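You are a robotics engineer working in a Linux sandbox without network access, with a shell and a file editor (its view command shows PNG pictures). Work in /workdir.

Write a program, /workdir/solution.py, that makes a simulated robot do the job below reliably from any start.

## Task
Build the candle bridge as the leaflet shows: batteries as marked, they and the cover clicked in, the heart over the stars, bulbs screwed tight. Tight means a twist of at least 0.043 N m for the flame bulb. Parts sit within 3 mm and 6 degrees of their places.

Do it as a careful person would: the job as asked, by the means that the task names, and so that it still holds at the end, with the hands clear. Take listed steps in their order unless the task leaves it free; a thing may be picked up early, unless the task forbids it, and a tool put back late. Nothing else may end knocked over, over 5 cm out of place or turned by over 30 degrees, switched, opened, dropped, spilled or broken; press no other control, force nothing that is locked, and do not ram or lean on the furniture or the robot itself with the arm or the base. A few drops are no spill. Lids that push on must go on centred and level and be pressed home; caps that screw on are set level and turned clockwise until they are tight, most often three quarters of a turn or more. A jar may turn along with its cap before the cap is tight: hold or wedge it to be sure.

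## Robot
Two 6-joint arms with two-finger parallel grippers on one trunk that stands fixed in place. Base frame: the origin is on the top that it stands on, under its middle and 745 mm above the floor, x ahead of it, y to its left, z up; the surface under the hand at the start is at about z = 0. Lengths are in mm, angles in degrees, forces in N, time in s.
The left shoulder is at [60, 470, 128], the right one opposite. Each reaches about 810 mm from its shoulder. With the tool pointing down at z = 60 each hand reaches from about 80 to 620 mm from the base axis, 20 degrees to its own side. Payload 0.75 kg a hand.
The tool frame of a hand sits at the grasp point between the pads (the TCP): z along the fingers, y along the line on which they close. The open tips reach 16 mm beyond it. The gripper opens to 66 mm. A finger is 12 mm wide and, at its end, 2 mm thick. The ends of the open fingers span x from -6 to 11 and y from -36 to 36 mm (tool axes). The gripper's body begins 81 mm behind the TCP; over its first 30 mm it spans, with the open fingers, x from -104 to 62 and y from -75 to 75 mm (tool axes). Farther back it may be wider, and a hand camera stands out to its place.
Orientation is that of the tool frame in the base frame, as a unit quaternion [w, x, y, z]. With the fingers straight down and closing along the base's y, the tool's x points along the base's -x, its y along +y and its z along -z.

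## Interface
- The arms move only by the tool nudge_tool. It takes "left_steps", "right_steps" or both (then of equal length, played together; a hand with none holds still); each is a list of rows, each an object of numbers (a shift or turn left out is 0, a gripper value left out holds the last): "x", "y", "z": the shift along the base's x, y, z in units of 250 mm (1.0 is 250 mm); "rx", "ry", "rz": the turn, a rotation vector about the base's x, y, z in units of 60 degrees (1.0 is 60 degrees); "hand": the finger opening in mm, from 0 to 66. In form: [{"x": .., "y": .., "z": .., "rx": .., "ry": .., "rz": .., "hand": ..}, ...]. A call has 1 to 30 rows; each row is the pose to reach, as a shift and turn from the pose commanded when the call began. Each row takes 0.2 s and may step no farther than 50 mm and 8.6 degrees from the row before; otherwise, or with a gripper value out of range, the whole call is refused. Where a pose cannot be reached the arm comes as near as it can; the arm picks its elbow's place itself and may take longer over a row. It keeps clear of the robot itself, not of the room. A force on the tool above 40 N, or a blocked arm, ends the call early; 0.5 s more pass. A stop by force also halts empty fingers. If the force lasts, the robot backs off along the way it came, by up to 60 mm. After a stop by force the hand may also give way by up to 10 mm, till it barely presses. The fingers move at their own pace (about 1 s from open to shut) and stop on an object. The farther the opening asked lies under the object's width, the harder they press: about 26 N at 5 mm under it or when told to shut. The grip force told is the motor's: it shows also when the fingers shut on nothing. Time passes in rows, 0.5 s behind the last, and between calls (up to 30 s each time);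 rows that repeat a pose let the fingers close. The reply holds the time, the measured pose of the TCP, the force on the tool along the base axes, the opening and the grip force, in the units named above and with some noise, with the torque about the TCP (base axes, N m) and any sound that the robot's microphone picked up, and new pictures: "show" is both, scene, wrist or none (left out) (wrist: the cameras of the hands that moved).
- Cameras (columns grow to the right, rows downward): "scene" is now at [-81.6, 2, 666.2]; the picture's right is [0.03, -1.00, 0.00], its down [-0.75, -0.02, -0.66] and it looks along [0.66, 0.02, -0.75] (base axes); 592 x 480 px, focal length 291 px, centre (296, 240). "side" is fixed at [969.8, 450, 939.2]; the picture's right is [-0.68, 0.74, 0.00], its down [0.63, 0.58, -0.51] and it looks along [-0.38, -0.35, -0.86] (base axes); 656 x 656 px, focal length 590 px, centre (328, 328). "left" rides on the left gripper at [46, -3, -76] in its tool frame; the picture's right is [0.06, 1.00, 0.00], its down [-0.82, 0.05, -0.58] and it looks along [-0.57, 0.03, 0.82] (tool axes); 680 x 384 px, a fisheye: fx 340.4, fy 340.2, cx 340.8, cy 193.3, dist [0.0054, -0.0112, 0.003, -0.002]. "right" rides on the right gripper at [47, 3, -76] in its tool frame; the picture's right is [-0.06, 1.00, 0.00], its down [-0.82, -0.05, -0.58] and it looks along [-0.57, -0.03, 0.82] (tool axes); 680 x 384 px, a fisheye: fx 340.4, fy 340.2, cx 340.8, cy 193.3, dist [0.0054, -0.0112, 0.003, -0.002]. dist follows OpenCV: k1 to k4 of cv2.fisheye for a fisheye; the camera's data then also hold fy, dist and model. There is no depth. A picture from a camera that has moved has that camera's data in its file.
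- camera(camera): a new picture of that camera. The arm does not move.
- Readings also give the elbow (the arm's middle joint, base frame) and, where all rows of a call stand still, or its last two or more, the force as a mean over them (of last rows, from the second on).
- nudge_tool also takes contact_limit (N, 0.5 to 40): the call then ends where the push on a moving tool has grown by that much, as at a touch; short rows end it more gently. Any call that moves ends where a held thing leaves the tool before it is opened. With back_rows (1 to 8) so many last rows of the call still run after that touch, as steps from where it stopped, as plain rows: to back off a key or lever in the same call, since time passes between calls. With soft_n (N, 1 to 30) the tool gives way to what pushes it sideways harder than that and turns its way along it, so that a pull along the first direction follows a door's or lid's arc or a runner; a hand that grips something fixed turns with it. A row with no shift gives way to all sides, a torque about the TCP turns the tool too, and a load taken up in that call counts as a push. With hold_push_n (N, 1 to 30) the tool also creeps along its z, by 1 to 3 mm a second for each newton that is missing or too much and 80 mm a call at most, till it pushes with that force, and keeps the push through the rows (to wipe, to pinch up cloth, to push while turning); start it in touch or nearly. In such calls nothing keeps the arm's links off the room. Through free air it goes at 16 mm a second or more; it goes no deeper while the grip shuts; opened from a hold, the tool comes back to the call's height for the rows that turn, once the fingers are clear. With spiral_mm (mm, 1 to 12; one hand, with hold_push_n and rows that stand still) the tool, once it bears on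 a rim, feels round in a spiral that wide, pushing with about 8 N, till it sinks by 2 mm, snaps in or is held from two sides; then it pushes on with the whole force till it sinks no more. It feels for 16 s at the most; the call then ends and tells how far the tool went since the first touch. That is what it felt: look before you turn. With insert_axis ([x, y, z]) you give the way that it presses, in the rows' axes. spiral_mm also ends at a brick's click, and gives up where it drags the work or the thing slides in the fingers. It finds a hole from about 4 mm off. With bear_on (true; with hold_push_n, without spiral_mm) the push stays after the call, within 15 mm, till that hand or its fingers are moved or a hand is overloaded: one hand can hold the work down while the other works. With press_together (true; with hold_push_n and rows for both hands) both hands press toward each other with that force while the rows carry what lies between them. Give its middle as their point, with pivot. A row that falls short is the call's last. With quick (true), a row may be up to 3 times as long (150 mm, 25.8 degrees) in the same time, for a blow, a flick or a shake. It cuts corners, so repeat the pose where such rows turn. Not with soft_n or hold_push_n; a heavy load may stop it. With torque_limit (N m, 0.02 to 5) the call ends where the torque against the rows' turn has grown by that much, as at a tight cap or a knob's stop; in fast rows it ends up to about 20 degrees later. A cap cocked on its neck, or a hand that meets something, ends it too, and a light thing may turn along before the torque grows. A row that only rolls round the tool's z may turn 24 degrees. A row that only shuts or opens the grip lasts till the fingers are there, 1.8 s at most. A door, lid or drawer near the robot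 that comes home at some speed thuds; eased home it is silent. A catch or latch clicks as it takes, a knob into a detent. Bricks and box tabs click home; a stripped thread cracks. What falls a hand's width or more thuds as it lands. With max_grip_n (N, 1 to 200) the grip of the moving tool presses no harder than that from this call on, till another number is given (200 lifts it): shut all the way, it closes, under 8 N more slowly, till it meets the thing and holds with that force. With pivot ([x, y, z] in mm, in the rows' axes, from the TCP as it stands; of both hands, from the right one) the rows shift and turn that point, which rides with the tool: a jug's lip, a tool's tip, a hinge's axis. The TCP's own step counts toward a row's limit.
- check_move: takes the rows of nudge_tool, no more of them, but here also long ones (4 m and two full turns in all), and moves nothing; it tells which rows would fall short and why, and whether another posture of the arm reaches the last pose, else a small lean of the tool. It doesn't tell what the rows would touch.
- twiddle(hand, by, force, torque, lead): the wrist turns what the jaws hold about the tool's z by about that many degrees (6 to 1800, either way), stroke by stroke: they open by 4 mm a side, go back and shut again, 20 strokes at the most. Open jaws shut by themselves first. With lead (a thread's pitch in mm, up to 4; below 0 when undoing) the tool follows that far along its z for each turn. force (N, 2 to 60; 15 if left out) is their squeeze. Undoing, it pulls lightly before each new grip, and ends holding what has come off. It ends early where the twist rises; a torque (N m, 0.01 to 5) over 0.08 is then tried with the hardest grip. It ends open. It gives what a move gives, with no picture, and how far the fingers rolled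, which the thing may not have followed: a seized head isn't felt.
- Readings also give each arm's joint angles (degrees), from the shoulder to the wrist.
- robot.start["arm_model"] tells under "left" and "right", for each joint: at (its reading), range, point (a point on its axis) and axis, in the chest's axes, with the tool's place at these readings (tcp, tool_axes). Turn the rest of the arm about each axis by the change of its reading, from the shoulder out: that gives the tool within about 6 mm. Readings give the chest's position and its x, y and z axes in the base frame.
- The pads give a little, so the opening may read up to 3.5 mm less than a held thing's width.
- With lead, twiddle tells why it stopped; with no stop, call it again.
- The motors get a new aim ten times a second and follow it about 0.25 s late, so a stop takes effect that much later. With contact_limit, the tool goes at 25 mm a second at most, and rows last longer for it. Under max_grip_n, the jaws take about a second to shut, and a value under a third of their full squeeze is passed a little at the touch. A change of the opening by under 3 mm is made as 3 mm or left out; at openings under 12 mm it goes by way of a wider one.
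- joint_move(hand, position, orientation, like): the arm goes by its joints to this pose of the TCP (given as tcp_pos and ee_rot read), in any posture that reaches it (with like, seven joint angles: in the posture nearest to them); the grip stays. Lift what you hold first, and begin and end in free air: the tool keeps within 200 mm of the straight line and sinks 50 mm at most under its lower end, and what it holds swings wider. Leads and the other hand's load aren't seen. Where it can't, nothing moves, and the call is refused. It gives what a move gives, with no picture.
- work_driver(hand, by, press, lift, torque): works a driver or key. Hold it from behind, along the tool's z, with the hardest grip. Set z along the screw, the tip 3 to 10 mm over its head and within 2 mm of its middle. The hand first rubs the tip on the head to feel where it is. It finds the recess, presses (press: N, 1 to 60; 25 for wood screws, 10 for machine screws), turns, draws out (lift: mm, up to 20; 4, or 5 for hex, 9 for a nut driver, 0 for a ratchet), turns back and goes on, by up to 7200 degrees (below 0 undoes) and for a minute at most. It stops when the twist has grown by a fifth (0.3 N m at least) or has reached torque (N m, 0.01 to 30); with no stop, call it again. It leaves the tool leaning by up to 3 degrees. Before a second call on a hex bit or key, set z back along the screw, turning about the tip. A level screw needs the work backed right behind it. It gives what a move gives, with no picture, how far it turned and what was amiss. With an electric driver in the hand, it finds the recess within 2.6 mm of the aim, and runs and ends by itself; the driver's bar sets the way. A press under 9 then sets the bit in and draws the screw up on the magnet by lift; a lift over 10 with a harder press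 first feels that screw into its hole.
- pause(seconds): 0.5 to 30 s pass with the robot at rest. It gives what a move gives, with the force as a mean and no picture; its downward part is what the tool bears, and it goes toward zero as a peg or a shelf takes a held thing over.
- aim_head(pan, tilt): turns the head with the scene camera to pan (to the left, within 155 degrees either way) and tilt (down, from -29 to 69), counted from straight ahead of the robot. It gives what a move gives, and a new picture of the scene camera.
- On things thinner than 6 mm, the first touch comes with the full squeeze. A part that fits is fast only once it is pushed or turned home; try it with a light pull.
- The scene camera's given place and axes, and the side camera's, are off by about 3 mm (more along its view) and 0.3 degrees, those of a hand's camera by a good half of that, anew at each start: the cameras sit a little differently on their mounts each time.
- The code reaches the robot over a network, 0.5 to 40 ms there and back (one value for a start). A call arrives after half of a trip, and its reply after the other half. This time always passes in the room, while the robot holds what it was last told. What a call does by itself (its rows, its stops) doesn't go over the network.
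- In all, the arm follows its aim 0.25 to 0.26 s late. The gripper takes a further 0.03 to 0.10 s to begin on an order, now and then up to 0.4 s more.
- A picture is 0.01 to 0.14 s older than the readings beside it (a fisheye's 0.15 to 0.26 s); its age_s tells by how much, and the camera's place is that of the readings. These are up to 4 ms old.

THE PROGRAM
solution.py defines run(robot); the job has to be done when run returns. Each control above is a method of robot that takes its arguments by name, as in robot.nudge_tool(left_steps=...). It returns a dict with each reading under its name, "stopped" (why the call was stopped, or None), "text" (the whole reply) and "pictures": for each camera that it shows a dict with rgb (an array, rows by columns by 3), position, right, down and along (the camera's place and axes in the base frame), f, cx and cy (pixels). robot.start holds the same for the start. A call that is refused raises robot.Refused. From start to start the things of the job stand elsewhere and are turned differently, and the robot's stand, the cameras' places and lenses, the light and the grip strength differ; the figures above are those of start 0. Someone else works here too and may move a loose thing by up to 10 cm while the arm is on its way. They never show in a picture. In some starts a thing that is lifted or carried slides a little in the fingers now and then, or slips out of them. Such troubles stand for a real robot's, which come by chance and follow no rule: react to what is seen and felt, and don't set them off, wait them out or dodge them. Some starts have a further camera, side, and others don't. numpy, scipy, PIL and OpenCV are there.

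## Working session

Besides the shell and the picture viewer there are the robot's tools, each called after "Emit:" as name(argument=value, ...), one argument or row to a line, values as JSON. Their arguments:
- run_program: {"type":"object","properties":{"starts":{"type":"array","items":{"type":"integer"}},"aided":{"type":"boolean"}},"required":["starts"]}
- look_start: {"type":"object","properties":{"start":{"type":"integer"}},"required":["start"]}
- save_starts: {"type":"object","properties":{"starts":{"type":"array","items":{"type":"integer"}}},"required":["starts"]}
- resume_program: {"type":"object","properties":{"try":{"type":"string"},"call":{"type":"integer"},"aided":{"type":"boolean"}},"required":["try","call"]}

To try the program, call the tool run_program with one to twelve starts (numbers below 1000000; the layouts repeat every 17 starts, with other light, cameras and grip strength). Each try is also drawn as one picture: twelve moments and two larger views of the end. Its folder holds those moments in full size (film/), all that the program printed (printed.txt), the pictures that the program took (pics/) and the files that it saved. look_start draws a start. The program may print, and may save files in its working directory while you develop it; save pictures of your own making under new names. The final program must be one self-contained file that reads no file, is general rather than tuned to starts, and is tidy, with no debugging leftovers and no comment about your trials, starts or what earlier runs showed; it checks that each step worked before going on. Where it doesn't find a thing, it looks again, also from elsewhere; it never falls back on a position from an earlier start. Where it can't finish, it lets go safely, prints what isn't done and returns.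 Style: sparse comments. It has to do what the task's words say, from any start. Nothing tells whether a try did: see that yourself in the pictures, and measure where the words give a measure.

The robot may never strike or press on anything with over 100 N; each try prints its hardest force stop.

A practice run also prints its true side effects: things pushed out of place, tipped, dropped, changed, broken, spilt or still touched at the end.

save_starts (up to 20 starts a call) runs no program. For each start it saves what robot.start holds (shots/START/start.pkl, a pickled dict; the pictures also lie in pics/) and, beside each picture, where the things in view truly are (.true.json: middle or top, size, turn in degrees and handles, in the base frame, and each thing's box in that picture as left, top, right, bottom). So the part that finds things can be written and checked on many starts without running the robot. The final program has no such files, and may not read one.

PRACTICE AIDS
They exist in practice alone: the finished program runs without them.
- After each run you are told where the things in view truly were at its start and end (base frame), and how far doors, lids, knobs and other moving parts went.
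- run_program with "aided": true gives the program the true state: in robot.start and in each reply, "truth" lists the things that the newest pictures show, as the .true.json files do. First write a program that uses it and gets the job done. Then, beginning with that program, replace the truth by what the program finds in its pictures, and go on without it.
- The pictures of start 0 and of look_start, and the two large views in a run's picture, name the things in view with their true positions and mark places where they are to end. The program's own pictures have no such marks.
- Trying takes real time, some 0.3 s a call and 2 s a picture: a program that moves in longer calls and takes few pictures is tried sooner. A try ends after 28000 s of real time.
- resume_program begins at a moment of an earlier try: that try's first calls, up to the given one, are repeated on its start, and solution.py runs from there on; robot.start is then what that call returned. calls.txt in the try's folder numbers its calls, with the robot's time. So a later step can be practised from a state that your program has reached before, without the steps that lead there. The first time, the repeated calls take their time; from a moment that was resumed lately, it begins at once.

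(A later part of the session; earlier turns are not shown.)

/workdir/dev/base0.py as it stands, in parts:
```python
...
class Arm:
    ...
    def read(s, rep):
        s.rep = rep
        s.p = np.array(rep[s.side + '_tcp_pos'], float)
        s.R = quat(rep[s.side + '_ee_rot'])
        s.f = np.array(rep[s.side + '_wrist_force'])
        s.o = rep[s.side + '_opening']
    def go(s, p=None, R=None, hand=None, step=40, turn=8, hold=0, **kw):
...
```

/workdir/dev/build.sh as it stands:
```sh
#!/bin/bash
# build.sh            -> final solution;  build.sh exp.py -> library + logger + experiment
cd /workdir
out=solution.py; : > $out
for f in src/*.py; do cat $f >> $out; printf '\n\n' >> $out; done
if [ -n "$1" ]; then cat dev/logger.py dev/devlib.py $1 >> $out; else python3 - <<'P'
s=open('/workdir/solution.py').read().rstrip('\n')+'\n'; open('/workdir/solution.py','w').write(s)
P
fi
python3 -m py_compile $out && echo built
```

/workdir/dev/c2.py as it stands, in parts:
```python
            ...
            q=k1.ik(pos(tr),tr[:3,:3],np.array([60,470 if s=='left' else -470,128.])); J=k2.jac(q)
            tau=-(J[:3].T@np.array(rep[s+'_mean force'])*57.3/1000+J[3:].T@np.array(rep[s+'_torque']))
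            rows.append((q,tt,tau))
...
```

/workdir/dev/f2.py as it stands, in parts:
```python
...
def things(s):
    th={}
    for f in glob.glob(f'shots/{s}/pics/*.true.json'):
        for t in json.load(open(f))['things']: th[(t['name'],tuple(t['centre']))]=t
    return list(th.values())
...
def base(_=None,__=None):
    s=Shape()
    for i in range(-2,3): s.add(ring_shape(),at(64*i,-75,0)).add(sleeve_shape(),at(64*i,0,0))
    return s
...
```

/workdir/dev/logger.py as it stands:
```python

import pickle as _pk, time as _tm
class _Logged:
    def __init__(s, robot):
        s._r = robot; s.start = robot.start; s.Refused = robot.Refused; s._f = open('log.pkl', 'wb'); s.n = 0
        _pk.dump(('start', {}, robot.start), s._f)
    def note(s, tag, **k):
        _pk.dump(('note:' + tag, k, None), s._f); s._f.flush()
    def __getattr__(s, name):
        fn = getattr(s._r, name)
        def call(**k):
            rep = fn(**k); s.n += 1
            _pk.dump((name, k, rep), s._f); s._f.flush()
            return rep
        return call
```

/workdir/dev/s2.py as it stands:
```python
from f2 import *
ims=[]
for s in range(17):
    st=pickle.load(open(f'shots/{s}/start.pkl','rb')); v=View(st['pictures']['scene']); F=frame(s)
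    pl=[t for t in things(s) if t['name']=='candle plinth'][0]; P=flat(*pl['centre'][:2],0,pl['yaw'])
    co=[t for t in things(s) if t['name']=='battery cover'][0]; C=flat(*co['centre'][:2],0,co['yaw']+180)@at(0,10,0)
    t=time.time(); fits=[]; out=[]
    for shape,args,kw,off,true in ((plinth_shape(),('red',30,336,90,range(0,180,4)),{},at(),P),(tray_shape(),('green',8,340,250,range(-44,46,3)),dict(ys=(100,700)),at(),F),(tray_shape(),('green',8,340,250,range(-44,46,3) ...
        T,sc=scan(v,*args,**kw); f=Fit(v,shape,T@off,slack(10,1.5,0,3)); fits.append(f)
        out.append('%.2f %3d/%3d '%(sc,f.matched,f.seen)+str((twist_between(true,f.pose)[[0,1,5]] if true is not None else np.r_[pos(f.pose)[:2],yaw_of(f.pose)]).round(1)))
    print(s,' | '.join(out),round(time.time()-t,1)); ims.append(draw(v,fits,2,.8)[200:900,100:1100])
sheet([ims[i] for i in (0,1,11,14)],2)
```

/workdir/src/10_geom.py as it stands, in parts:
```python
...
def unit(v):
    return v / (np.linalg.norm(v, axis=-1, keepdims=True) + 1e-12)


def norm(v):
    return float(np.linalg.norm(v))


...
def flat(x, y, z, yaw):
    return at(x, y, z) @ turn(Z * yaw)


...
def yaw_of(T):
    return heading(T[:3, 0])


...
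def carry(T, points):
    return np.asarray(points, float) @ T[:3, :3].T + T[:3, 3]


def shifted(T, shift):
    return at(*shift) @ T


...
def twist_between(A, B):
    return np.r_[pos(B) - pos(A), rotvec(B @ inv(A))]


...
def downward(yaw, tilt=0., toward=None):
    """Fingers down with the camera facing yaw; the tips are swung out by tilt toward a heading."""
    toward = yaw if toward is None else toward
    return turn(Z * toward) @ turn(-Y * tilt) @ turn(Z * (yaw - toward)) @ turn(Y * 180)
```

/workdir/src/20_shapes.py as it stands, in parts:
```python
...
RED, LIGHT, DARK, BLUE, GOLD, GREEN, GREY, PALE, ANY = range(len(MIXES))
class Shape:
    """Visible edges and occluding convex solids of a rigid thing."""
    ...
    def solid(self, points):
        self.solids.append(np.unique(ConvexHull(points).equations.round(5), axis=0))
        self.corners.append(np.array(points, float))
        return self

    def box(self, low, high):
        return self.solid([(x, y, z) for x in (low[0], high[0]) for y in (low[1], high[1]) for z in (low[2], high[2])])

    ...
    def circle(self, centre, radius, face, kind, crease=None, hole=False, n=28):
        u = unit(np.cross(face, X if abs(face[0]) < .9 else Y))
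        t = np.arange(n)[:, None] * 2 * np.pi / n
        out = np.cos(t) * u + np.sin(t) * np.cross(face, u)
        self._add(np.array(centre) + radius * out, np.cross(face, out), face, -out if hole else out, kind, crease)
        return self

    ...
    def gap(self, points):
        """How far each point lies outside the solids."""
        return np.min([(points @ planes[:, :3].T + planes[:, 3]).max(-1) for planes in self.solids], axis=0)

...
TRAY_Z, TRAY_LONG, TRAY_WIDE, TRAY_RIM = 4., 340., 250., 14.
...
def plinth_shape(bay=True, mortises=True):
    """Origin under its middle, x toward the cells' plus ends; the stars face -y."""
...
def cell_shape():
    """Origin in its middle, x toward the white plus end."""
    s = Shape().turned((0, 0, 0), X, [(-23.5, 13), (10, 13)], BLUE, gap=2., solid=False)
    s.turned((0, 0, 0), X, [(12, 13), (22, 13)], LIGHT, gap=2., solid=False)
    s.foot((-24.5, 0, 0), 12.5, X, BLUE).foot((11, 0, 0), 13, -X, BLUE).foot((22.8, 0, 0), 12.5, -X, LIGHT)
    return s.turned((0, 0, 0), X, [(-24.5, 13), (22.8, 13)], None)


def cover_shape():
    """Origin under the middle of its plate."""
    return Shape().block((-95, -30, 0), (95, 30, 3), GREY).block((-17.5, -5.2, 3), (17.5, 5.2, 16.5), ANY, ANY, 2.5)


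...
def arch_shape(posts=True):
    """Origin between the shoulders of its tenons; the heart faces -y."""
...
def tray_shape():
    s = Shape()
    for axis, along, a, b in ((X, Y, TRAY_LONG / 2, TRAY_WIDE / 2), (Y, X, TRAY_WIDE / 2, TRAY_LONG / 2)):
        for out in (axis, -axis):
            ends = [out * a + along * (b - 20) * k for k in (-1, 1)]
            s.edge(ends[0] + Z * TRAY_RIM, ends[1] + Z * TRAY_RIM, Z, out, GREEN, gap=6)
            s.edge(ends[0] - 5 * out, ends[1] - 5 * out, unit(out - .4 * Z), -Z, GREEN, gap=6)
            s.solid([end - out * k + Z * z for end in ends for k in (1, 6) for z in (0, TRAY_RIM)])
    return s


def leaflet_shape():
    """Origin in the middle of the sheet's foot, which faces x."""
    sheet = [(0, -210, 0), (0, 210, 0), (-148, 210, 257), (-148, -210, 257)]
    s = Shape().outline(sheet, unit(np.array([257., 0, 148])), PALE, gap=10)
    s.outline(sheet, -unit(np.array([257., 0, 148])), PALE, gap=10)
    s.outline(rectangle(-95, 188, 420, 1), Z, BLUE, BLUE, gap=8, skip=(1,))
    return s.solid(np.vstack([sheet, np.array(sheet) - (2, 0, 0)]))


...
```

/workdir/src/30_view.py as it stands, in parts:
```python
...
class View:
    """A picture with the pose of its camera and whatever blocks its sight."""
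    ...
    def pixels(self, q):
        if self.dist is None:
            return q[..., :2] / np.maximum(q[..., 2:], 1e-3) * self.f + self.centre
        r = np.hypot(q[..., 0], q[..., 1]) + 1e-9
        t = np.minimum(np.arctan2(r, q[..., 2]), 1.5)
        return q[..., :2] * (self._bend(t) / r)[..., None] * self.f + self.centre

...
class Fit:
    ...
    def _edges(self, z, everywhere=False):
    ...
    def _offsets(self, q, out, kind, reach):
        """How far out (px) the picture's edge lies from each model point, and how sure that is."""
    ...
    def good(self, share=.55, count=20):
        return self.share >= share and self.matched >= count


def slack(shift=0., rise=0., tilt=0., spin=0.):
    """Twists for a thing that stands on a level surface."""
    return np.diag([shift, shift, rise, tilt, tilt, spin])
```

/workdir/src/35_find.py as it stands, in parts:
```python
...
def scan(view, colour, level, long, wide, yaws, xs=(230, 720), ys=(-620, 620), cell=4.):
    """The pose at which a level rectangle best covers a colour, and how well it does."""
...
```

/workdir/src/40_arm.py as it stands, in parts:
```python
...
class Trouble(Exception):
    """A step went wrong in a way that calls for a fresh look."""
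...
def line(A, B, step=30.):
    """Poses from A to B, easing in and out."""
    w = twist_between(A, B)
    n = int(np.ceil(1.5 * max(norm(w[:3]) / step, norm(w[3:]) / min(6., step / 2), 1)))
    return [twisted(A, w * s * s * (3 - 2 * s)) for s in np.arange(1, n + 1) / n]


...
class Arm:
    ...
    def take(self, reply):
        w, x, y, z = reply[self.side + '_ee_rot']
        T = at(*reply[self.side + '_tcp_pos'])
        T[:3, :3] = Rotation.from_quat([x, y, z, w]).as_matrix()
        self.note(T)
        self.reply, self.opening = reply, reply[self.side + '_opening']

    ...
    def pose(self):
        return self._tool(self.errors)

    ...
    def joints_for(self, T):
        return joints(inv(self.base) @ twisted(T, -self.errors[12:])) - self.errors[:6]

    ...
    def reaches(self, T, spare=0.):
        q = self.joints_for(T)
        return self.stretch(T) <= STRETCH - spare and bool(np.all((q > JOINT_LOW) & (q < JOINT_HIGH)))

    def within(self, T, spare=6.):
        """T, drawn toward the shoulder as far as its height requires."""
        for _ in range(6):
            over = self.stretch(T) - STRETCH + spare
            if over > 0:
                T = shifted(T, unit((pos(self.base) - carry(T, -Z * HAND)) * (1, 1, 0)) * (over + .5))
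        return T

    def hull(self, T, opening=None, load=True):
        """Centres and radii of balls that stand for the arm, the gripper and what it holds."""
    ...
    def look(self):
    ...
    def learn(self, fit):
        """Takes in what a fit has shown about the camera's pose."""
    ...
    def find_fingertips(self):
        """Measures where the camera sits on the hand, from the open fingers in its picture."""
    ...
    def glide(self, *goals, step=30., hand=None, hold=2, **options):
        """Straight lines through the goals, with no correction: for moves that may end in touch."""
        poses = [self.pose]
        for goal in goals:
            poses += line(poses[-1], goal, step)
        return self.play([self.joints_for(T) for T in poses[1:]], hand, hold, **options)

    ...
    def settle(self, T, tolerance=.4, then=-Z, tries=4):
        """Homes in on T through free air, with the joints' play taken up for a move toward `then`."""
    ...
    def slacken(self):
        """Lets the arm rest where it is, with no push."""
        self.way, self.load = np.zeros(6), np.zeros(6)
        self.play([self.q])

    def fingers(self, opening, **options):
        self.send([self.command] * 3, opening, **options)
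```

View /workdir/tmp/a.png

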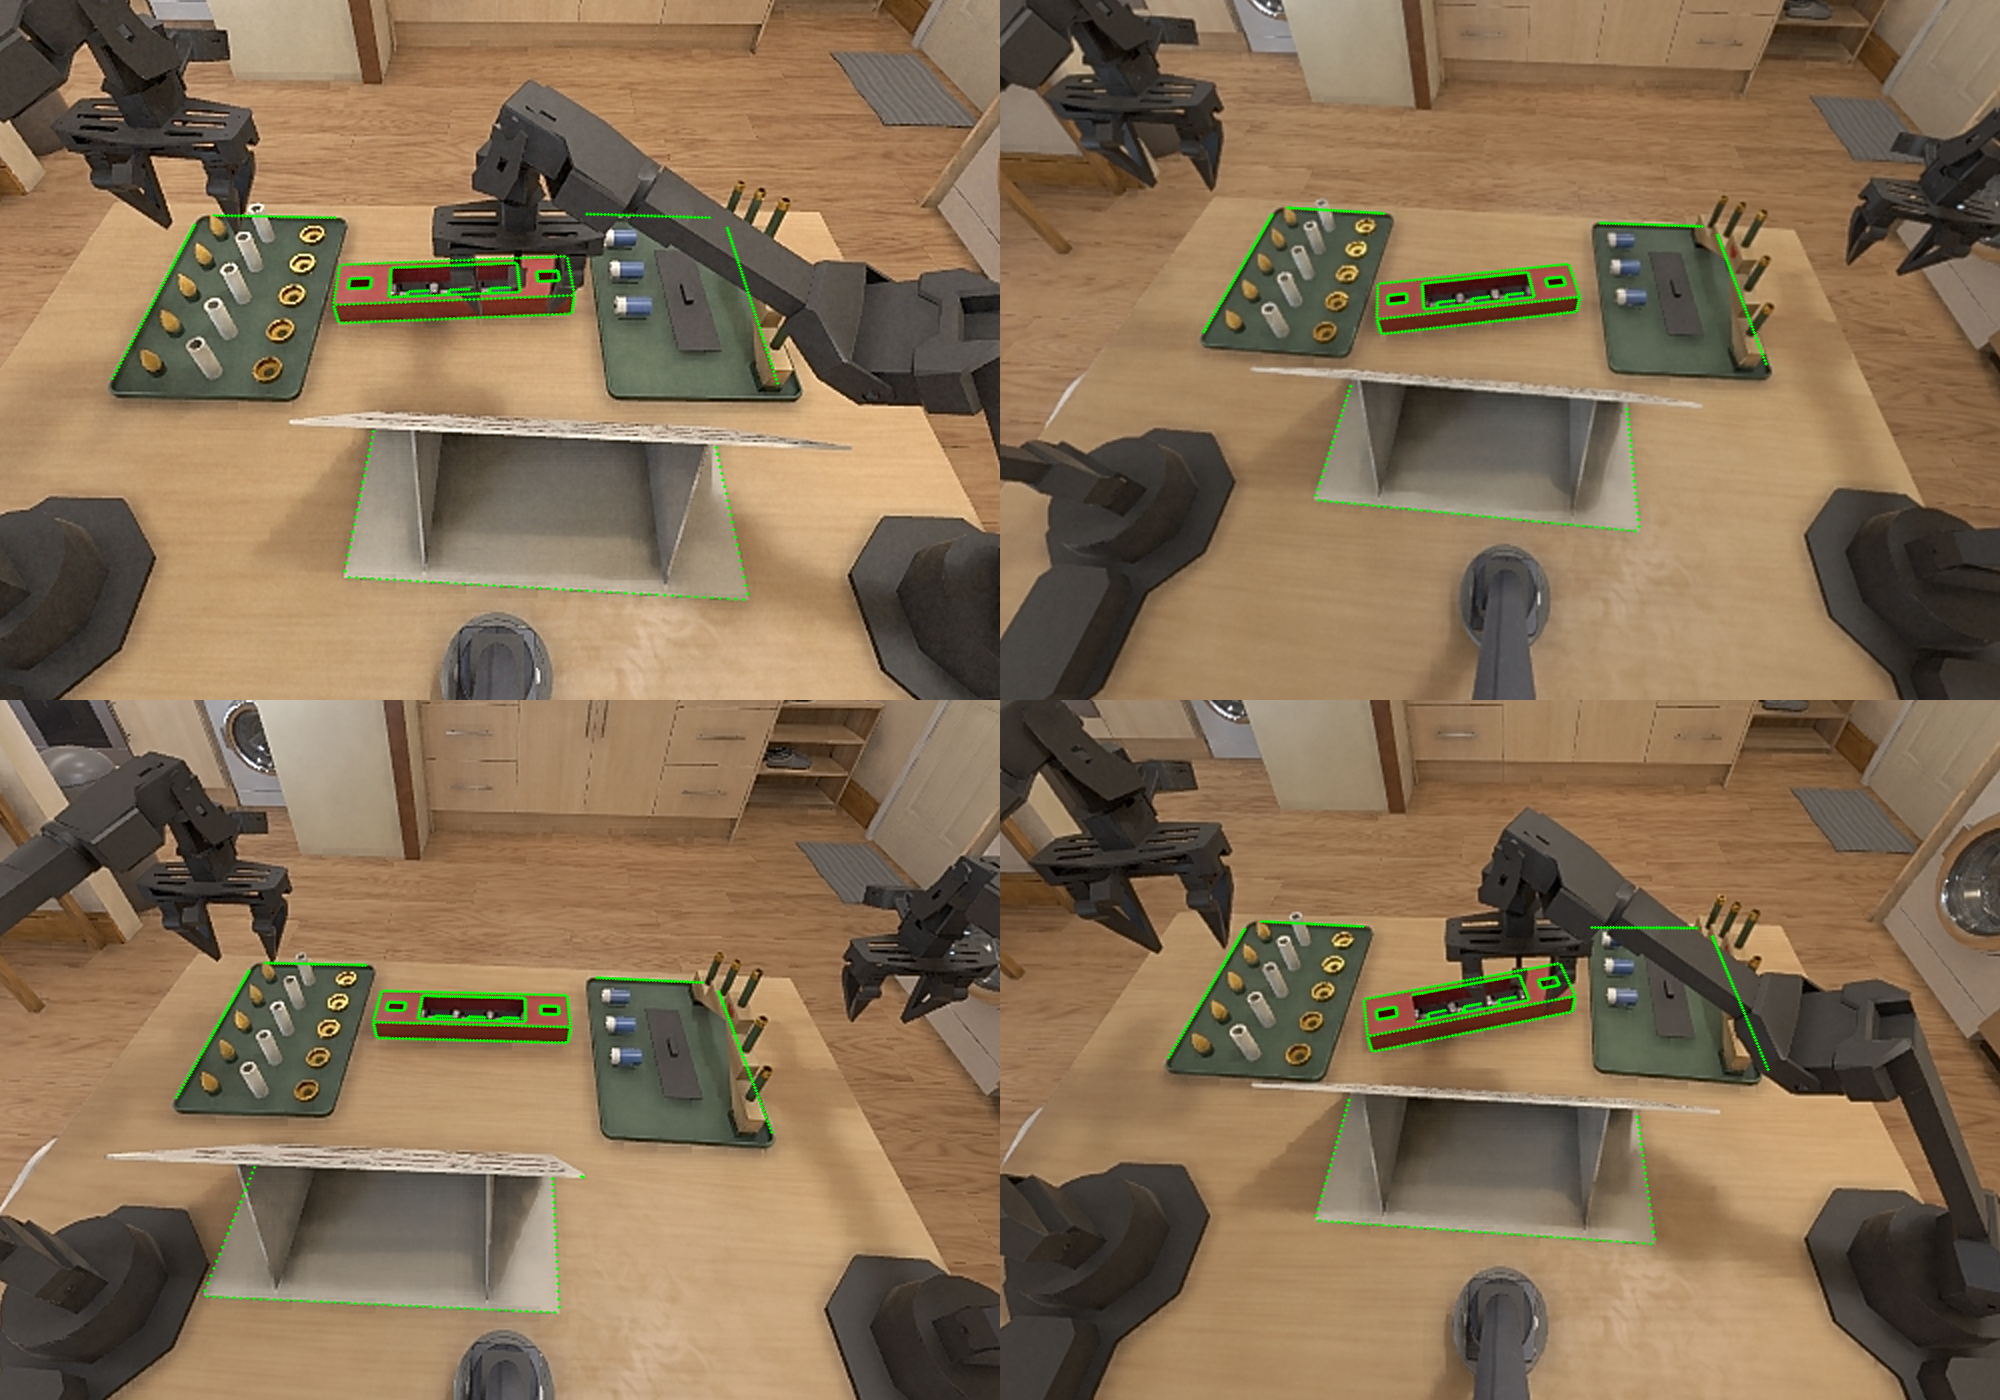

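```bash
cd /workdir; python3 - <<'E'
s=open('src/20_shapes.py').read()
a=s.index("            s.edge(ends[0] + Z * TRAY_RIM"); b=s.index("def leaflet_shape")
s=s[:a]+'''            wall = unit(out - .35 * Z)
            s.edge(ends[0] + Z * TRAY_RIM, ends[1] + Z * TRAY_RIM, Z, wall, GREEN, gap=6)
            s.edge(ends[0] - 5 * out, ends[1] - 5 * out, wall, -Z, GREEN, gap=6)
            s.solid([end - out * k + Z * z for end in ends for k, z in ((6, 0), (9, 0), (1, TRAY_RIM), (5, TRAY_RIM))])
    return s


'''+s[b:]
open('src/20_shapes.py','w').write(s)
E
python3 dev/s2.py | cut -c1-150
cat > src/45_bench.py <<'E'
# ---------------------------------------------------------------- the bench: what is where, and how to get there

class Thing:
    def __init__(self, kind, shape, pose, doubt=6.):
        self.kind, self.shape, self.pose, self.doubt = kind, shape, pose, doubt


class Bench:
    def __init__(self, robot):
        self.robot = robot
        self.left, self.right = Arm(robot, 'left'), Arm(robot, 'right')
        self.things = []

    def add(self, kind, shape, pose, doubt=6.):
        self.things.append(Thing(kind, shape, pose, doubt))
        return self.things[-1]

    def obstacles(self, skip=()):
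        room = Shape().box((-2000, -2000, -50), (2000, 2000, 0))
        for thing in self.things:
            if thing not in skip and thing is not self.left.held and thing is not self.right.held:
                room.add(thing.shape, thing.pose, edges=False)
        return room

    def clearance(self, arm, poses, skip=(), opening=None, load=True):
        hulls = [arm.hull(T, opening, load) for T in poses]
        points, radii = np.array([h[0] for h in hulls]), hulls[0][1]
        return (self.obstacles(skip).gap(points) - radii).min(1)

    def route(self, arm, goal, margin=22.):
        """Corner poses of a clear way to the goal: straight, or else up, across and down."""
        start = arm.pose
        ends = self.clearance(arm, [start, goal])
        best = -np.inf, None
        for height in (None, *np.arange(max(start[2, 3], goal[2, 3]), 400, 25)):
            tops = [] if height is None else [arm.within(shifted(T, Z * (height - T[2, 3]))) for T in (start, goal)]
            corners = [start, *tops, goal]
            poses = [T for a, b in zip(corners, corners[1:]) for T in line(a, b, 40)]
            rolls = np.array([arm.joints_for(T)[[3, 5]] for T in [start, *poses]])
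            if abs(np.diff(rolls, axis=0)).max() > 60 or not all(arm.reaches(T, -4) for T in poses):
                continue
            near = [np.array([norm(pos(T) - pos(end)) for T in poses]) for end in (start, goal)]
            need = np.minimum(np.minimum(ends[0] - 1 + .15 * near[0], ends[1] - 1 + .15 * near[1]), margin)
            spare = (self.clearance(arm, poses) - need).min()
            if spare > best[0]:
                best = spare, corners[1:]
            if spare >= 0:
                break
        if best[0] < -margin / 2:
            raise Trouble(f'no clear way for the {arm.side} arm')
        return best[1]

    def travel(self, arm, goal, hand=None):
        if hand is not None and abs(hand - arm.opening) > 1.5:
            arm.fingers(hand)
        arm.go(*self.route(arm, goal), step=45.)

    def park(self, arm):
        self.travel(arm, at(310, arm.base[1, 3] * 1.08, 300) @ downward(0))

    def head_view(self):
        return View(self.robot.camera(camera='scene')['pictures']['scene'])

    def sight(self, arm, thing, shape=None, view=None, give=None, share=.5, count=25):
        """Fits a thing in the arm's picture and updates its pose and the arm's calibration."""
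        view = view or arm.look()
        shape = shape or thing.shape
        fit = Fit(view, shape, thing.pose, slack(thing.doubt, .2, .05, thing.doubt / 3) if give is None else give)
        if not fit.good(share, count):
            return None
        thing.pose = arm.learn(fit) if fit.k else fit.pose
        thing.doubt = 3.
        return fit
E
cat > dev/devlib.py <<'E'
import pickle, time
np.set_printoptions(precision=1, suppress=True, linewidth=200)
_LOG = open('notes.txt', 'w')
def say(*a):
    print(*a, file=_LOG); _LOG.flush()
def state(arm, tag=''):
    r = arm.reply; T = arm.pose
    say(tag, arm.side, 'at', pos(T), 'F', np.array(r.get(arm.side + '_mean force', r[arm.side + '_wrist_force'])), 'tq', r[arm.side + '_torque'], 'open', arm.opening, r[arm.side + '_gripper_force'], r['stopped'], [l for l in r['text'].split('\n') if 'sound' in l.lower() or 'click' in l.lower()])
def truth(robot, name=None):
    r = robot.camera(camera='side' if 'side' in robot.start['pictures'] else 'scene')
    return [(t['name'], t['centre'], t['yaw'], t['tilt']) for t in r.get('truth', []) if name is None or name in t['name']]
_nfit = [0]
_fit_init = Fit.__init__
def _logged_fit(self, view, shape, pose, slack, camera=True, search=True):
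    _fit_init(self, view, shape, pose, slack, camera, search)
    _nfit[0] += 1
    im = (255 * (view.rgb[:, :, ::-1] / 255.) ** .75).astype(np.uint8); im = cv2.resize(im, None, fx=2, fy=2, interpolation=cv2.INTER_CUBIC)
    q, out, kind, _ = self._edges(self.z)
    if len(q) >= 4:
        off, sure = self._offsets(q, out, kind, 2.5)
        for u, ok in zip(view.pixels(q), (sure > .3) & (abs(off) < 1.2)):
            cv2.circle(im, tuple(int(v) for v in np.round(((u + .5) * 2 - .5) * 8)), 8, (0, 255, 0) if ok else (0, 0, 255), -1, cv2.LINE_AA, 3)
    import sys
    who = sys._getframe(1).f_code.co_name + '<' + sys._getframe(2).f_code.co_name
    text = '%d %s %d/%d' % (_nfit[0], who, self.matched, self.seen)
    cv2.putText(im, text, (5, im.shape[0] - 10), 0, .8, (255, 255, 255), 2)
    cv2.imwrite('fit%03d.jpg' % _nfit[0], im, [1, 85])
    say('   fit', text, 'sc %.2f' % self.scatter, 'moved', twist_between(pose, self.pose), 'cam', twist_between(view.pose, self.camera))
Fit.__init__ = _logged_fit
def survey(b):
    for arm in (b.left, b.right):
        arm.go(arm.within(shifted(arm.pose, Z * (330 - arm.pose[2, 3]))))
        arm.go(at(310, arm.base[1, 3] * 1.08, 300) @ downward(0), step=45.)
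        arm.find_fingertips()
    v = b.head_view()
    def find(shape, colour, level, l, w, yaws, off=np.eye(4), **k):
        T, sc = scan(v, colour, level, l, w, yaws, **k)
        return Fit(v, shape, T @ off, slack(10, 0, 0, 3)).pose
    b.plinth = b.add('plinth', plinth_shape(), find(plinth_shape(), 'red', 30, 336, 90, range(0, 180, 4)))
    b.ltray = b.add('tray', tray_shape(), find(tray_shape(), 'green', 8, 340, 250, range(-44, 46, 3), ys=(100, 700)))
    b.rtray = b.add('tray', tray_shape(), find(tray_shape(), 'green', 8, 340, 250, range(-44, 46, 3), ys=(-700, 0)))
    b.leaflet = b.add('leaflet', leaflet_shape(), find(leaflet_shape(), 'pale', 0, 188, 420, range(-20, 21, 2), at(94, 0, 0), xs=(0, 330), ys=(-420, 420)))
    L, R = b.ltray.pose, b.rtray.pose
    b.cells = [b.add('cell', cell_shape(), R @ flat(x, 74, 17, 90)) for x in (-25, 45, 115)]
    b.cover = b.add('cover', cover_shape(), R @ at(0, -10, 8))
    b.arch = b.add('arch', arch_shape(), R @ flat(0, -86.5, 22.5, 180))
    b.rings, b.sleeves, b.bulbs = ([b.add(k, s(), L @ at(64 * i, y, 4)) for i in range(-2, 3)] for k, s, y in (('ring', ring_shape, -75), ('sleeve', sleeve_shape, 0), ('bulb', bulb_shape, 75)))
def save(b, name):
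    robot = b.robot; b.robot = b.left.robot = b.right.robot = None
    d = dict(b.__dict__)
    import cloudpickle
E
python3 -c "import cloudpickle" ; python3 -c "import dill"; python3 - <<'E'
s=open('/workdir/dev/devlib.py').read(); s=s[:s.index('def save(')]; open('/workdir/dev/devlib.py','w').write(s)
E
cat > dev/x1.py <<'E'
def run(robot):
    robot = _Logged(robot); b = Bench(robot); survey(b); arm = b.right; P = b.plinth
    say(truth(robot, 'plinth'))
    def handle(pose, tilt): return pose @ at(-72, 33.1, 41) @ downward(0, tilt) @ at(-2.5, 0, 0)
    tilt = next(t for t in range(0, 50, 3) if arm.reaches(shifted(handle(P.pose, t), Z * 60), 8)); say('tilt', tilt)
    for h in (90, 30):
        b.travel(arm, arm.within(shifted(handle(P.pose, tilt), Z * h))); b.sight(arm, P); state(arm, 'look'); say('errors', arm.errors, 'plinth', pos(P.pose), yaw_of(P.pose))
    T = shifted(handle(P.pose, tilt), Z * 30)
    for k, d in enumerate(([0, 0, 0], [1, 0, 0], [0, 1, 0], [-1, -1, 0], [.5, 0, 1], [0, -.5, -1], [3, 3, 0], [0, 0, 0])):
        G = shifted(T, d)
        for i in range(3):
            arm.settle(G, .15, tries=1); say('settle', k, i, twist_between(G, arm.pose).round(2))
    a = arm.pose; arm.take(robot.pause(seconds=5)); say('creep', twist_between(a, arm.pose).round(2))
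    b.sight(arm, P); arm.fingers(30); arm.settle(shifted(handle(P.pose, tilt), Z * 30))
    G = handle(P.pose, tilt); arm.glide(G, step=10); state(arm, 'down'); say(twist_between(G, arm.pose)); arm.slacken(); say(twist_between(G, arm.pose))
    arm.fingers(0); state(arm, 'gripped'); say(twist_between(G, arm.pose)); arm.look()
    edge = carry(b.rtray.pose, (0, 125, 0))[1]; front = b.leaflet.pose[0, 3]
    start = P.pose; y0 = yaw_of(start)
    def depth(a): return 168 * abs(np.sin(a * RAD)) + 38 * abs(np.cos(a * RAD))
    x1 = front + 15 + depth(90 - 22); gap0 = start[1, 3] - depth(y0) - edge
    for s in np.linspace(0, 1, 8)[1:]:
        yaw = y0 + s * (22 - y0); W = flat(start[0, 3] + s * (x1 - start[0, 3]), edge + gap0 + s * (12 - gap0) + depth(yaw), 0, yaw)
        G = handle(W, tilt); arm.glide(G, step=10); state(arm, 'drag'); say('  want', pos(W), yaw, 'miss', twist_between(G, arm.pose), 'q', arm.q - arm.joints_for(G), truth(robot, 'plinth'))
        arm.load += (arm.joints_for(G) - arm.q) * .7
    arm.slacken(); state(arm, 'slack'); arm.fingers(30); state(arm, 'open'); arm.go(shifted(arm.pose, Z * 50)); say(truth(robot, 'plinth'))
    b.park(arm)
E
dev/build.sh dev/x1.py
```

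```text
0 0.59 308/423 [-0.1 -0.2  0.4] | 0.67 107/120 [-6.2 -2.9  0.3] | 0.49  85/170 [-3.8  1.2 -0.4] | 0.96  92/ 94 [269.9 -53.   -1.5] 0.8
1 0.74 357/426 [5.2 3.2 0.3] | 0.65 113/120 [-1.3  2.1  0.3] | 0.64 133/170 [1.7 2.9 0.3] | 0.93  93/ 94 [280.2  46.9   0.1] 0.7
2 0.74 358/423 [ 1.9 -1.  -0.5] | 0.55 113/120 [-2.2 -2.5 -0.1] | 0.58 130/170 [-3.3 -1.8 -0.2] | 0.93  90/ 92 [271.8 -12.5  -0.4] 0.7
3 0.73 355/423 [ 3.3 -1.3 -0.2] | 0.65 112/120 [-1.5 -5.7 -0. ] | 0.64 138/170 [-1.6 -0.2 -0. ] | 0.94  90/110 [263.5   1.3  -1.3] 0.7
4 0.46 260/423 [ 7.8 -1.6  0.6] | 0.64 113/120 [ 2.4 -3.3  0.3] | 0.45  74/170 [ 2.1 -1.6 -0.4] | 0.82  89/ 91 [270.5  -1.9  -3.1] 0.7
5 0.70 355/426 [-1.9 -1.3  0.2] | 0.71 115/120 [-6.2 -4.3 -0. ] | 0.44  80/170 [-6.   1.3  0.2] | 0.94  88/ 96 [262.1  10.4  -2.8] 0.8
6 0.72 349/423 [0.7 1.6 0.1] | 0.62 115/120 [-5.7  3.6  0.2] | 0.61 132/170 [-4.9 -0.3  0.1] | 0.94  79/ 92 [266.2  95.8   4.6] 0.7
7 0.50 266/409 [-0.1 -4.2 -0.1] | 0.54 110/120 [-4.9 -5.8 -0. ] | 0.42  80/170 [-6.3 -3.7 -0.4] | 0.88  89/ 92 [266.3  80.5  -2.1] 0.7
8 0.71 393/426 [2.2 1.6 0. ] | 0.72 102/120 [-1.1  5.6  0.1] | 0.66 137/170 [-2.4  0.8 -0. ] | 0.95  82/103 [253.  -39.    2.1] 0.8
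9 0.51 263/423 [-1.4  3.4  0.5] | 0.62 109/120 [-5.   1.3 -0. ] | 0.38  91/170 [-5.9  3.6 -0.4] | 0.95  86/ 95 [252.8 139.6   0.3] 0.7
10 0.68 326/429 [2.3 3.1 0.2] | 0.68 164/170 [-4.3 -0.2  0.5] | 0.40  89/170 [-0.8  3.   0. ] | 0.92  95/128 [258.1  22.   -1.1] 0.7
11 0.73 362/423 [-0.3 -1.1 -0.1] | 0.64 116/120 [-6.2 -4.9  0.2] | 0.63 132/170 [-4.4 -0.  -0. ] | 0.96  83/ 94 [261.7 152.6   1.6] 0.7
12 0.75 394/426 [ 0.   0.1 -0.6] | 0.67 114/120 [-3.9 -3.8 -0.1] | 0.61 137/170 [-4.8  2.1 -0.1] | 0.92  91/ 92 [267.5  99.7   1.1] 0.7
13 0.65 303/421 [ 2.  -0.4  0.5] | 0.63 115/120 [-4.3 -0.5  0.4] | 0.49  67/170 [-1.6 -0.5  0.9] | 0.93  92/ 92 [258.5  37.6   0.5] 0.6
14 0.65 311/412 [-0.8 -0.4  0.3] | 0.63 113/120 [-8.5 -4.4  0.2] | 0.42  78/170 [-3.1 -0.7  0.1] | 0.84  93/ 94 [283.   17.5  -1.3] 0.7
15 0.73 353/426 [ 0.3 -1.9 -0.2] | 0.63 114/120 [-2.2 -2.8 -0.5] | 0.61 135/170 [-5.5 -1.4 -0.6] | 0.95  90/ 92 [272.1  82.    0. ] 0.7
16 0.71 350/412 [ 1.   1.1 -0. ] | 0.64 109/120 [-3.   3.3 -0.1] | 0.63 133/170 [-4.9 -0.6 -0.6] | 0.92  71/ 90 [257.9 -37.2   2.2] 0.7
builtTraceback (most recent call last):
  File "<string>", line 1, in <module>
    import cloudpickle
ModuleNotFoundError: No module named 'cloudpickle'
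Traceback (most recent call last):
  File "<string>", line 1, in <module>
    import dill
ModuleNotFoundError: No module named 'dill'
```

Emit:
run_program(
  starts=[0],
  aided=true,
)

```text
start 0: the program ran to its end; ended at 111 s after 66 calls; force stops 0; side effects: none; picture: runs/006_start0/film.png
truly, at the start (base frame, mm): candle plinth middle [472.0, 70.0, 21.0], turned 94.0 degrees; stepped arch middle [475.0, -346.0, 101.0], turned -179.0 degrees; drip ring middle [590.0, 308.0, 10.0], turned 90.0 degrees; candle sleeve middle [590.0, 383.0, 37.0], turned 90.0 degrees; drip ring middle [526.0, 308.0, 10.0], turned 90.0 degrees; candle sleeve middle [526.0, 383.0, 37.0], turned 90.0 degrees; drip ring middle [462.0, 309.0, 10.0], turned 90.0 degrees; candle sleeve middle [462.0, 384.0, 37.0], turned 90.0 degrees; drip ring middle [398.0, 309.0, 10.0], turned 90.0 degrees; candle sleeve middle [398.0, 384.0, 37.0], turned 90.0 degrees; drip ring middle [334.0, 309.0, 10.0], turned 90.0 degrees; candle sleeve middle [334.0, 384.0, 37.0], turned 90.0 degrees; blue battery middle [589.0, -185.0, 17.0], turned 91.0 degrees; blue battery middle [519.0, -185.0, 17.0], turned 91.0 degrees; blue battery middle [449.0, -186.0, 17.0], turned 91.0 degrees; battery cover middle [474.0, -269.0, 15.0], turned -179.0 degrees
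truly, at the end (base frame, mm): candle plinth middle [439.0, 7.0, 21.0], turned 37.0 degrees; stepped arch middle [475.0, -349.0, 101.0], turned -179.0 degrees; drip ring middle [590.0, 308.0, 10.0], turned 90.0 degrees; candle sleeve middle [590.0, 383.0, 37.0], turned 90.0 degrees; drip ring middle [526.0, 308.0, 10.0], turned 90.0 degrees; candle sleeve middle [526.0, 383.0, 37.0], turned 90.0 degrees; drip ring middle [462.0, 309.0, 10.0], turned 90.0 degrees; candle sleeve middle [462.0, 384.0, 37.0], turned 90.0 degrees; drip ring middle [398.0, 309.0, 10.0], turned 90.0 degrees; candle sleeve middle [398.0, 384.0, 37.0], turned 90.0 degrees; drip ring middle [334.0, 309.0, 10.0], turned 90.0 degrees; candle sleeve middle [334.0, 384.0, 37.0], turned 90.0 degrees; blue battery middle [588.0, -186.0, 17.0], turned 91.0 degrees; blue battery middle [518.0, -188.0, 17.0], turned 91.0 degrees; blue battery middle [448.0, -189.0, 17.0], turned 91.0 degrees; battery cover middle [474.0, -272.0, 15.0], turned -179.0 degrees
```

```bash
cd /workdir; cat runs/006_start0/notes.txt; ls runs/006_start0 | head -40
```

```text
   fit 1 find_fingertips<survey 93/98 sc 0.29 moved [0. 0. 0. 0. 0. 0.] cam [-0.9 -1.7  3.6 -0.  -0.   0.1]
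   fit 2 find_fingertips<survey 97/98 sc 0.23 moved [0. 0. 0. 0. 0. 0.] cam [-2.4  0.2 -1.1 -0.   0.   0.1]
   fit 3 find<survey 362/423 sc 0.37 moved [ 4.7 -1.9  0.   0.   0.   2.2] cam [ 0.  0.  0.  0. -0. -0.]
   fit 4 find<survey 113/120 sc 0.15 moved [-1.5 -2.8  0.   0.   0.  -1. ] cam [ 0.  0.  0.  0. -0. -0.]
   fit 5 find<survey 130/170 sc 0.27 moved [-3.5  2.2  0.   0.   0.  -0.4] cam [ 0.  0.  0.  0. -0. -0.]
   fit 6 find<survey 92/94 sc 0.25 moved [0.1 2.3 0.  0.  0.  0.5] cam [ 0.  0.  0.  0. -0. -0.]
[('candle plinth', [472.0, 70.0, 21.0], 94.0, 0)]
tilt 18
   fit 7 sight<run 251/263 sc 0.22 moved [ 0.8  3.6  0.  -0.  -0.  -0.8] cam [ 0.9 -0.1  1.5  2.3  1.5  0.7]
look right at [441.5   0.1 132. ] F [-13.6 -14.6  -3.8] tq [0.02, -0.16, -0.03] open 66.0 0.0 None []
errors [-0.7 -0.2  0.   2.9 -0.2 -1.  -2.4  0.2 -1.1 -0.  -0.   0.1 -0.  -0.1 -0.   0.1  0.   0. ] plinth [471.6  73.8   0.2] 93.34948307150216
   fit 8 sight<run 259/280 sc 0.29 moved [ 0.   0.3  0.  -0.   0.   0.1] cam [ 0.3 -0.3 -0.8  0.  -0.  -0.1]
look right at [444.3   1.   69.2] F [1.6 0.8 3.7] tq [-0.14, 0.23, 0.04] open 66.0 0.0 None []
errors [-0.7 -0.2  0.1  2.8 -0.3 -1.  -2.4  0.2 -1.1 -0.  -0.   0.1 -0.1 -0.2 -0.3  0.1  0.   0. ] plinth [471.7  74.    0.3] 93.42505142689348
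settle 0 0 [-1.8  0.6 -3.6 -0.4 -0.  -0. ]
settle 0 1 [ 1.3 -2.1  1.   0.1 -0.3 -0.1]
settle 0 2 [-1.7  0.9  0.3 -0.   0.3 -0.2]
settle 1 0 [ 0.7 -0.3  0.3 -0.1  0.2 -0.1]
settle 1 1 [ 0.3  0.2 -2.5  0.   0.   0.3]
settle 1 2 [-0.   0.9  1.3 -0.1  0.  -0.1]
settle 2 0 [-1.1  0.3  0.8  0.1 -0.1  0.3]
settle 2 1 [ 0.2 -0.1  1.8  0.2 -0.1 -0.4]
settle 2 2 [ 0.3  0.4 -0.1  0.1 -0.2  0.1]
settle 3 0 [ 0.3  0.3 -1.7 -0.2  0.1  0.3]
settle 3 1 [-0.9 -0.5  1.5  0.2 -0.1 -0.4]
settle 3 2 [ 0.2 -1.1 -2.3 -0.3  0.4  0.1]
settle 4 0 [ 1.   0.6  3.5  0.2 -0.1 -0.2]
settle 4 1 [ 0.1  0.1 -0.3  0.1  0.  -0.2]
settle 4 2 [ 0.5  0.2 -1.  -0.  -0.   0.4]
settle 5 0 [-1.9  0.4 -4.7 -0.4 -0.   0. ]
settle 5 1 [ 1.6 -0.2  5.6  0.2 -0.4  0.3]
settle 5 2 [-1.1 -1.2 -5.4 -0.   0.5 -0.7]
settle 6 0 [ 1.5  0.9  6.3  0.2 -0.4  0.4]
settle 6 1 [-1.   1.5 -0.6  0.1 -0.   0.2]
settle 6 2 [-0.3 -1.8 -3.9 -0.4  0.5 -0.5]
settle 7 0 [-1.8  1.3  1.8  0.2 -0.3  0.5]
settle 7 1 [ 3.  -1.9  0.9  0.1 -0.1 -0.5]
settle 7 2 [-1.6  0.8 -3.  -0.5  0.4  0.1]
creep [-0.2  0.  -0.8  0.1  0.1  0. ]
   fit 9 sight<run 253/277 sc 0.31 moved [ 0.1 -0.   0.  -0.  -0.  -0.1] cam [ 0.1 -0.  -0.3 -0.   0.   0.1]
down right at [444.8   3.7  47.2] F [1.  1.2 4.2] tq [-0.21, 0.17, 0.06] open 30.0 0.1 None []
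[ 2.1  1.1  5.1  0.3 -0.2 -0.1]
[ 2.5  1.9  8.   0.5 -0.2  0.1]
gripped right at [443.3   5.1  50.2] F [-2.  -1.3 -0.7] tq [0.07, 0.07, -0.02] open 9.9 26.2 None []
[ 0.6  2.5  8.2  0.4 -0.1  0.3]
drag right at [432.7   4.6  50.1] F [14.6 14.4  0.6] tq [-0.24, 0.37, 0.54] open 10.5 25.9 None []
  want [469.3  71.9   0. ] 83.15880494075111 miss [ 4.6 -2.1  8.3  0.6 -1.6  2.4] q [-0.5 -0.9  0.3  0.  -0.4 -3.1] [('candle plinth', [468.0, 67.0, 21.0], 90.0, 0)]
drag right at [422.1   8.   50.5] F [12.9 11.4  3.6] tq [-0.34, 0.31, 0.57] open 12.6 26.1 None []
  want [467.   68.7   0. ] 72.96567078395925 miss [ 7.2 -3.9  8.8  0.1 -1.6  0.8] q [-0.5 -0.9  0.1 -0.9 -0.2 -1.2] [('candle plinth', [462.0, 67.0, 23.0], 87.0, 3)]
drag right at [412.2  10.5  50.5] F [9.6 5.3 6.4] tq [-0.07, 0.15, 0.58] open 15.3 25.7 None []
  want [464.6  60.2   0. ] 62.772536627167405 miss [ 8.9 -2.9  8.7  0.3 -1.1 -0.3] q [-0.7 -0.5 -0.6 -0.7  0.2 -0.2] [('candle plinth', [456.0, 67.0, 25.0], 84.0, 6)]
drag right at [397.   13.4  50.4] F [11.2  8.9  9.4] tq [-0.45, 0.21, 0.79] open 16.8 25.6 None []
  want [462.2  46.4   0. ] 52.579402470375555 miss [ 3.4  2.2  8.6  0.4 -1.6  1.6] q [ 0.  -0.5 -0.5 -0.7 -0.2 -1.4] [('candle plinth', [445.0, 67.0, 26.0], 80.0, 8)]
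drag right at [380.   14.6  50. ] F [11.3 13.2 10.1] tq [-0.38, 0.23, 0.77] open 18.6 26.2 None []
  want [459.8  27.6   0. ] 42.386268313583706 miss [-6.   9.5  8.2  0.8 -0.5  1.6] q [ 0.9 -0.3 -1.   0.3  0.2 -0.8] [('candle plinth', [434.0, 63.0, 26.0], 74.0, 9)]
drag right at [369.9   3.5  48.3] F [ 6.2  9.6 10.8] tq [0.37, 0.01, 0.81] open 20.1 26.2 None []
  want [457.4   4.4   0. ] 32.19313415679186 miss [-11.    8.1   6.5   0.5   0.    0.7] q [ 1.4 -0.5 -0.3  0.2  0.5  0.6] [('candle plinth', [430.0, 45.0, 26.0], 66.0, 8)]
drag right at [372.8 -10.2  46.6] F [ 5.4 10.4 10.8] tq [0.37, -0.07, 0.85] open 20.7 25.2 None []
  want [455.  -22.6   0. ] 22.0 miss [-5.3  7.8  4.8  1.  -0.4  0.5] q [ 0.9 -0.2 -0.4  0.  -0.3  0.5] [('candle plinth', [439.0, 22.0, 25.0], 57.0, 7)]
slack right at [363.5  -2.7  51.2] F [-5.6 -7.7 -0.2] tq [0.35, 0.03, 0.37] open 13.2 25.2 None []
open right at [371.8  -6.5  52.6] F [-4.8 -7.4 -2.3] tq [0.19, -0.01, 0.03] open 30.0 0.2 None []
[('candle plinth', [439.0, 7.0, 21.0], 37.0, 0)]
calls.txt
film
film.png
fit001.jpg
fit002.jpg
fit003.jpg
fit004.jpg
fit005.jpg
fit006.jpg
fit007.jpg
fit008.jpg
fit009.jpg
log.pkl
notes.txt
pics
printed.txt
solution.py
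```

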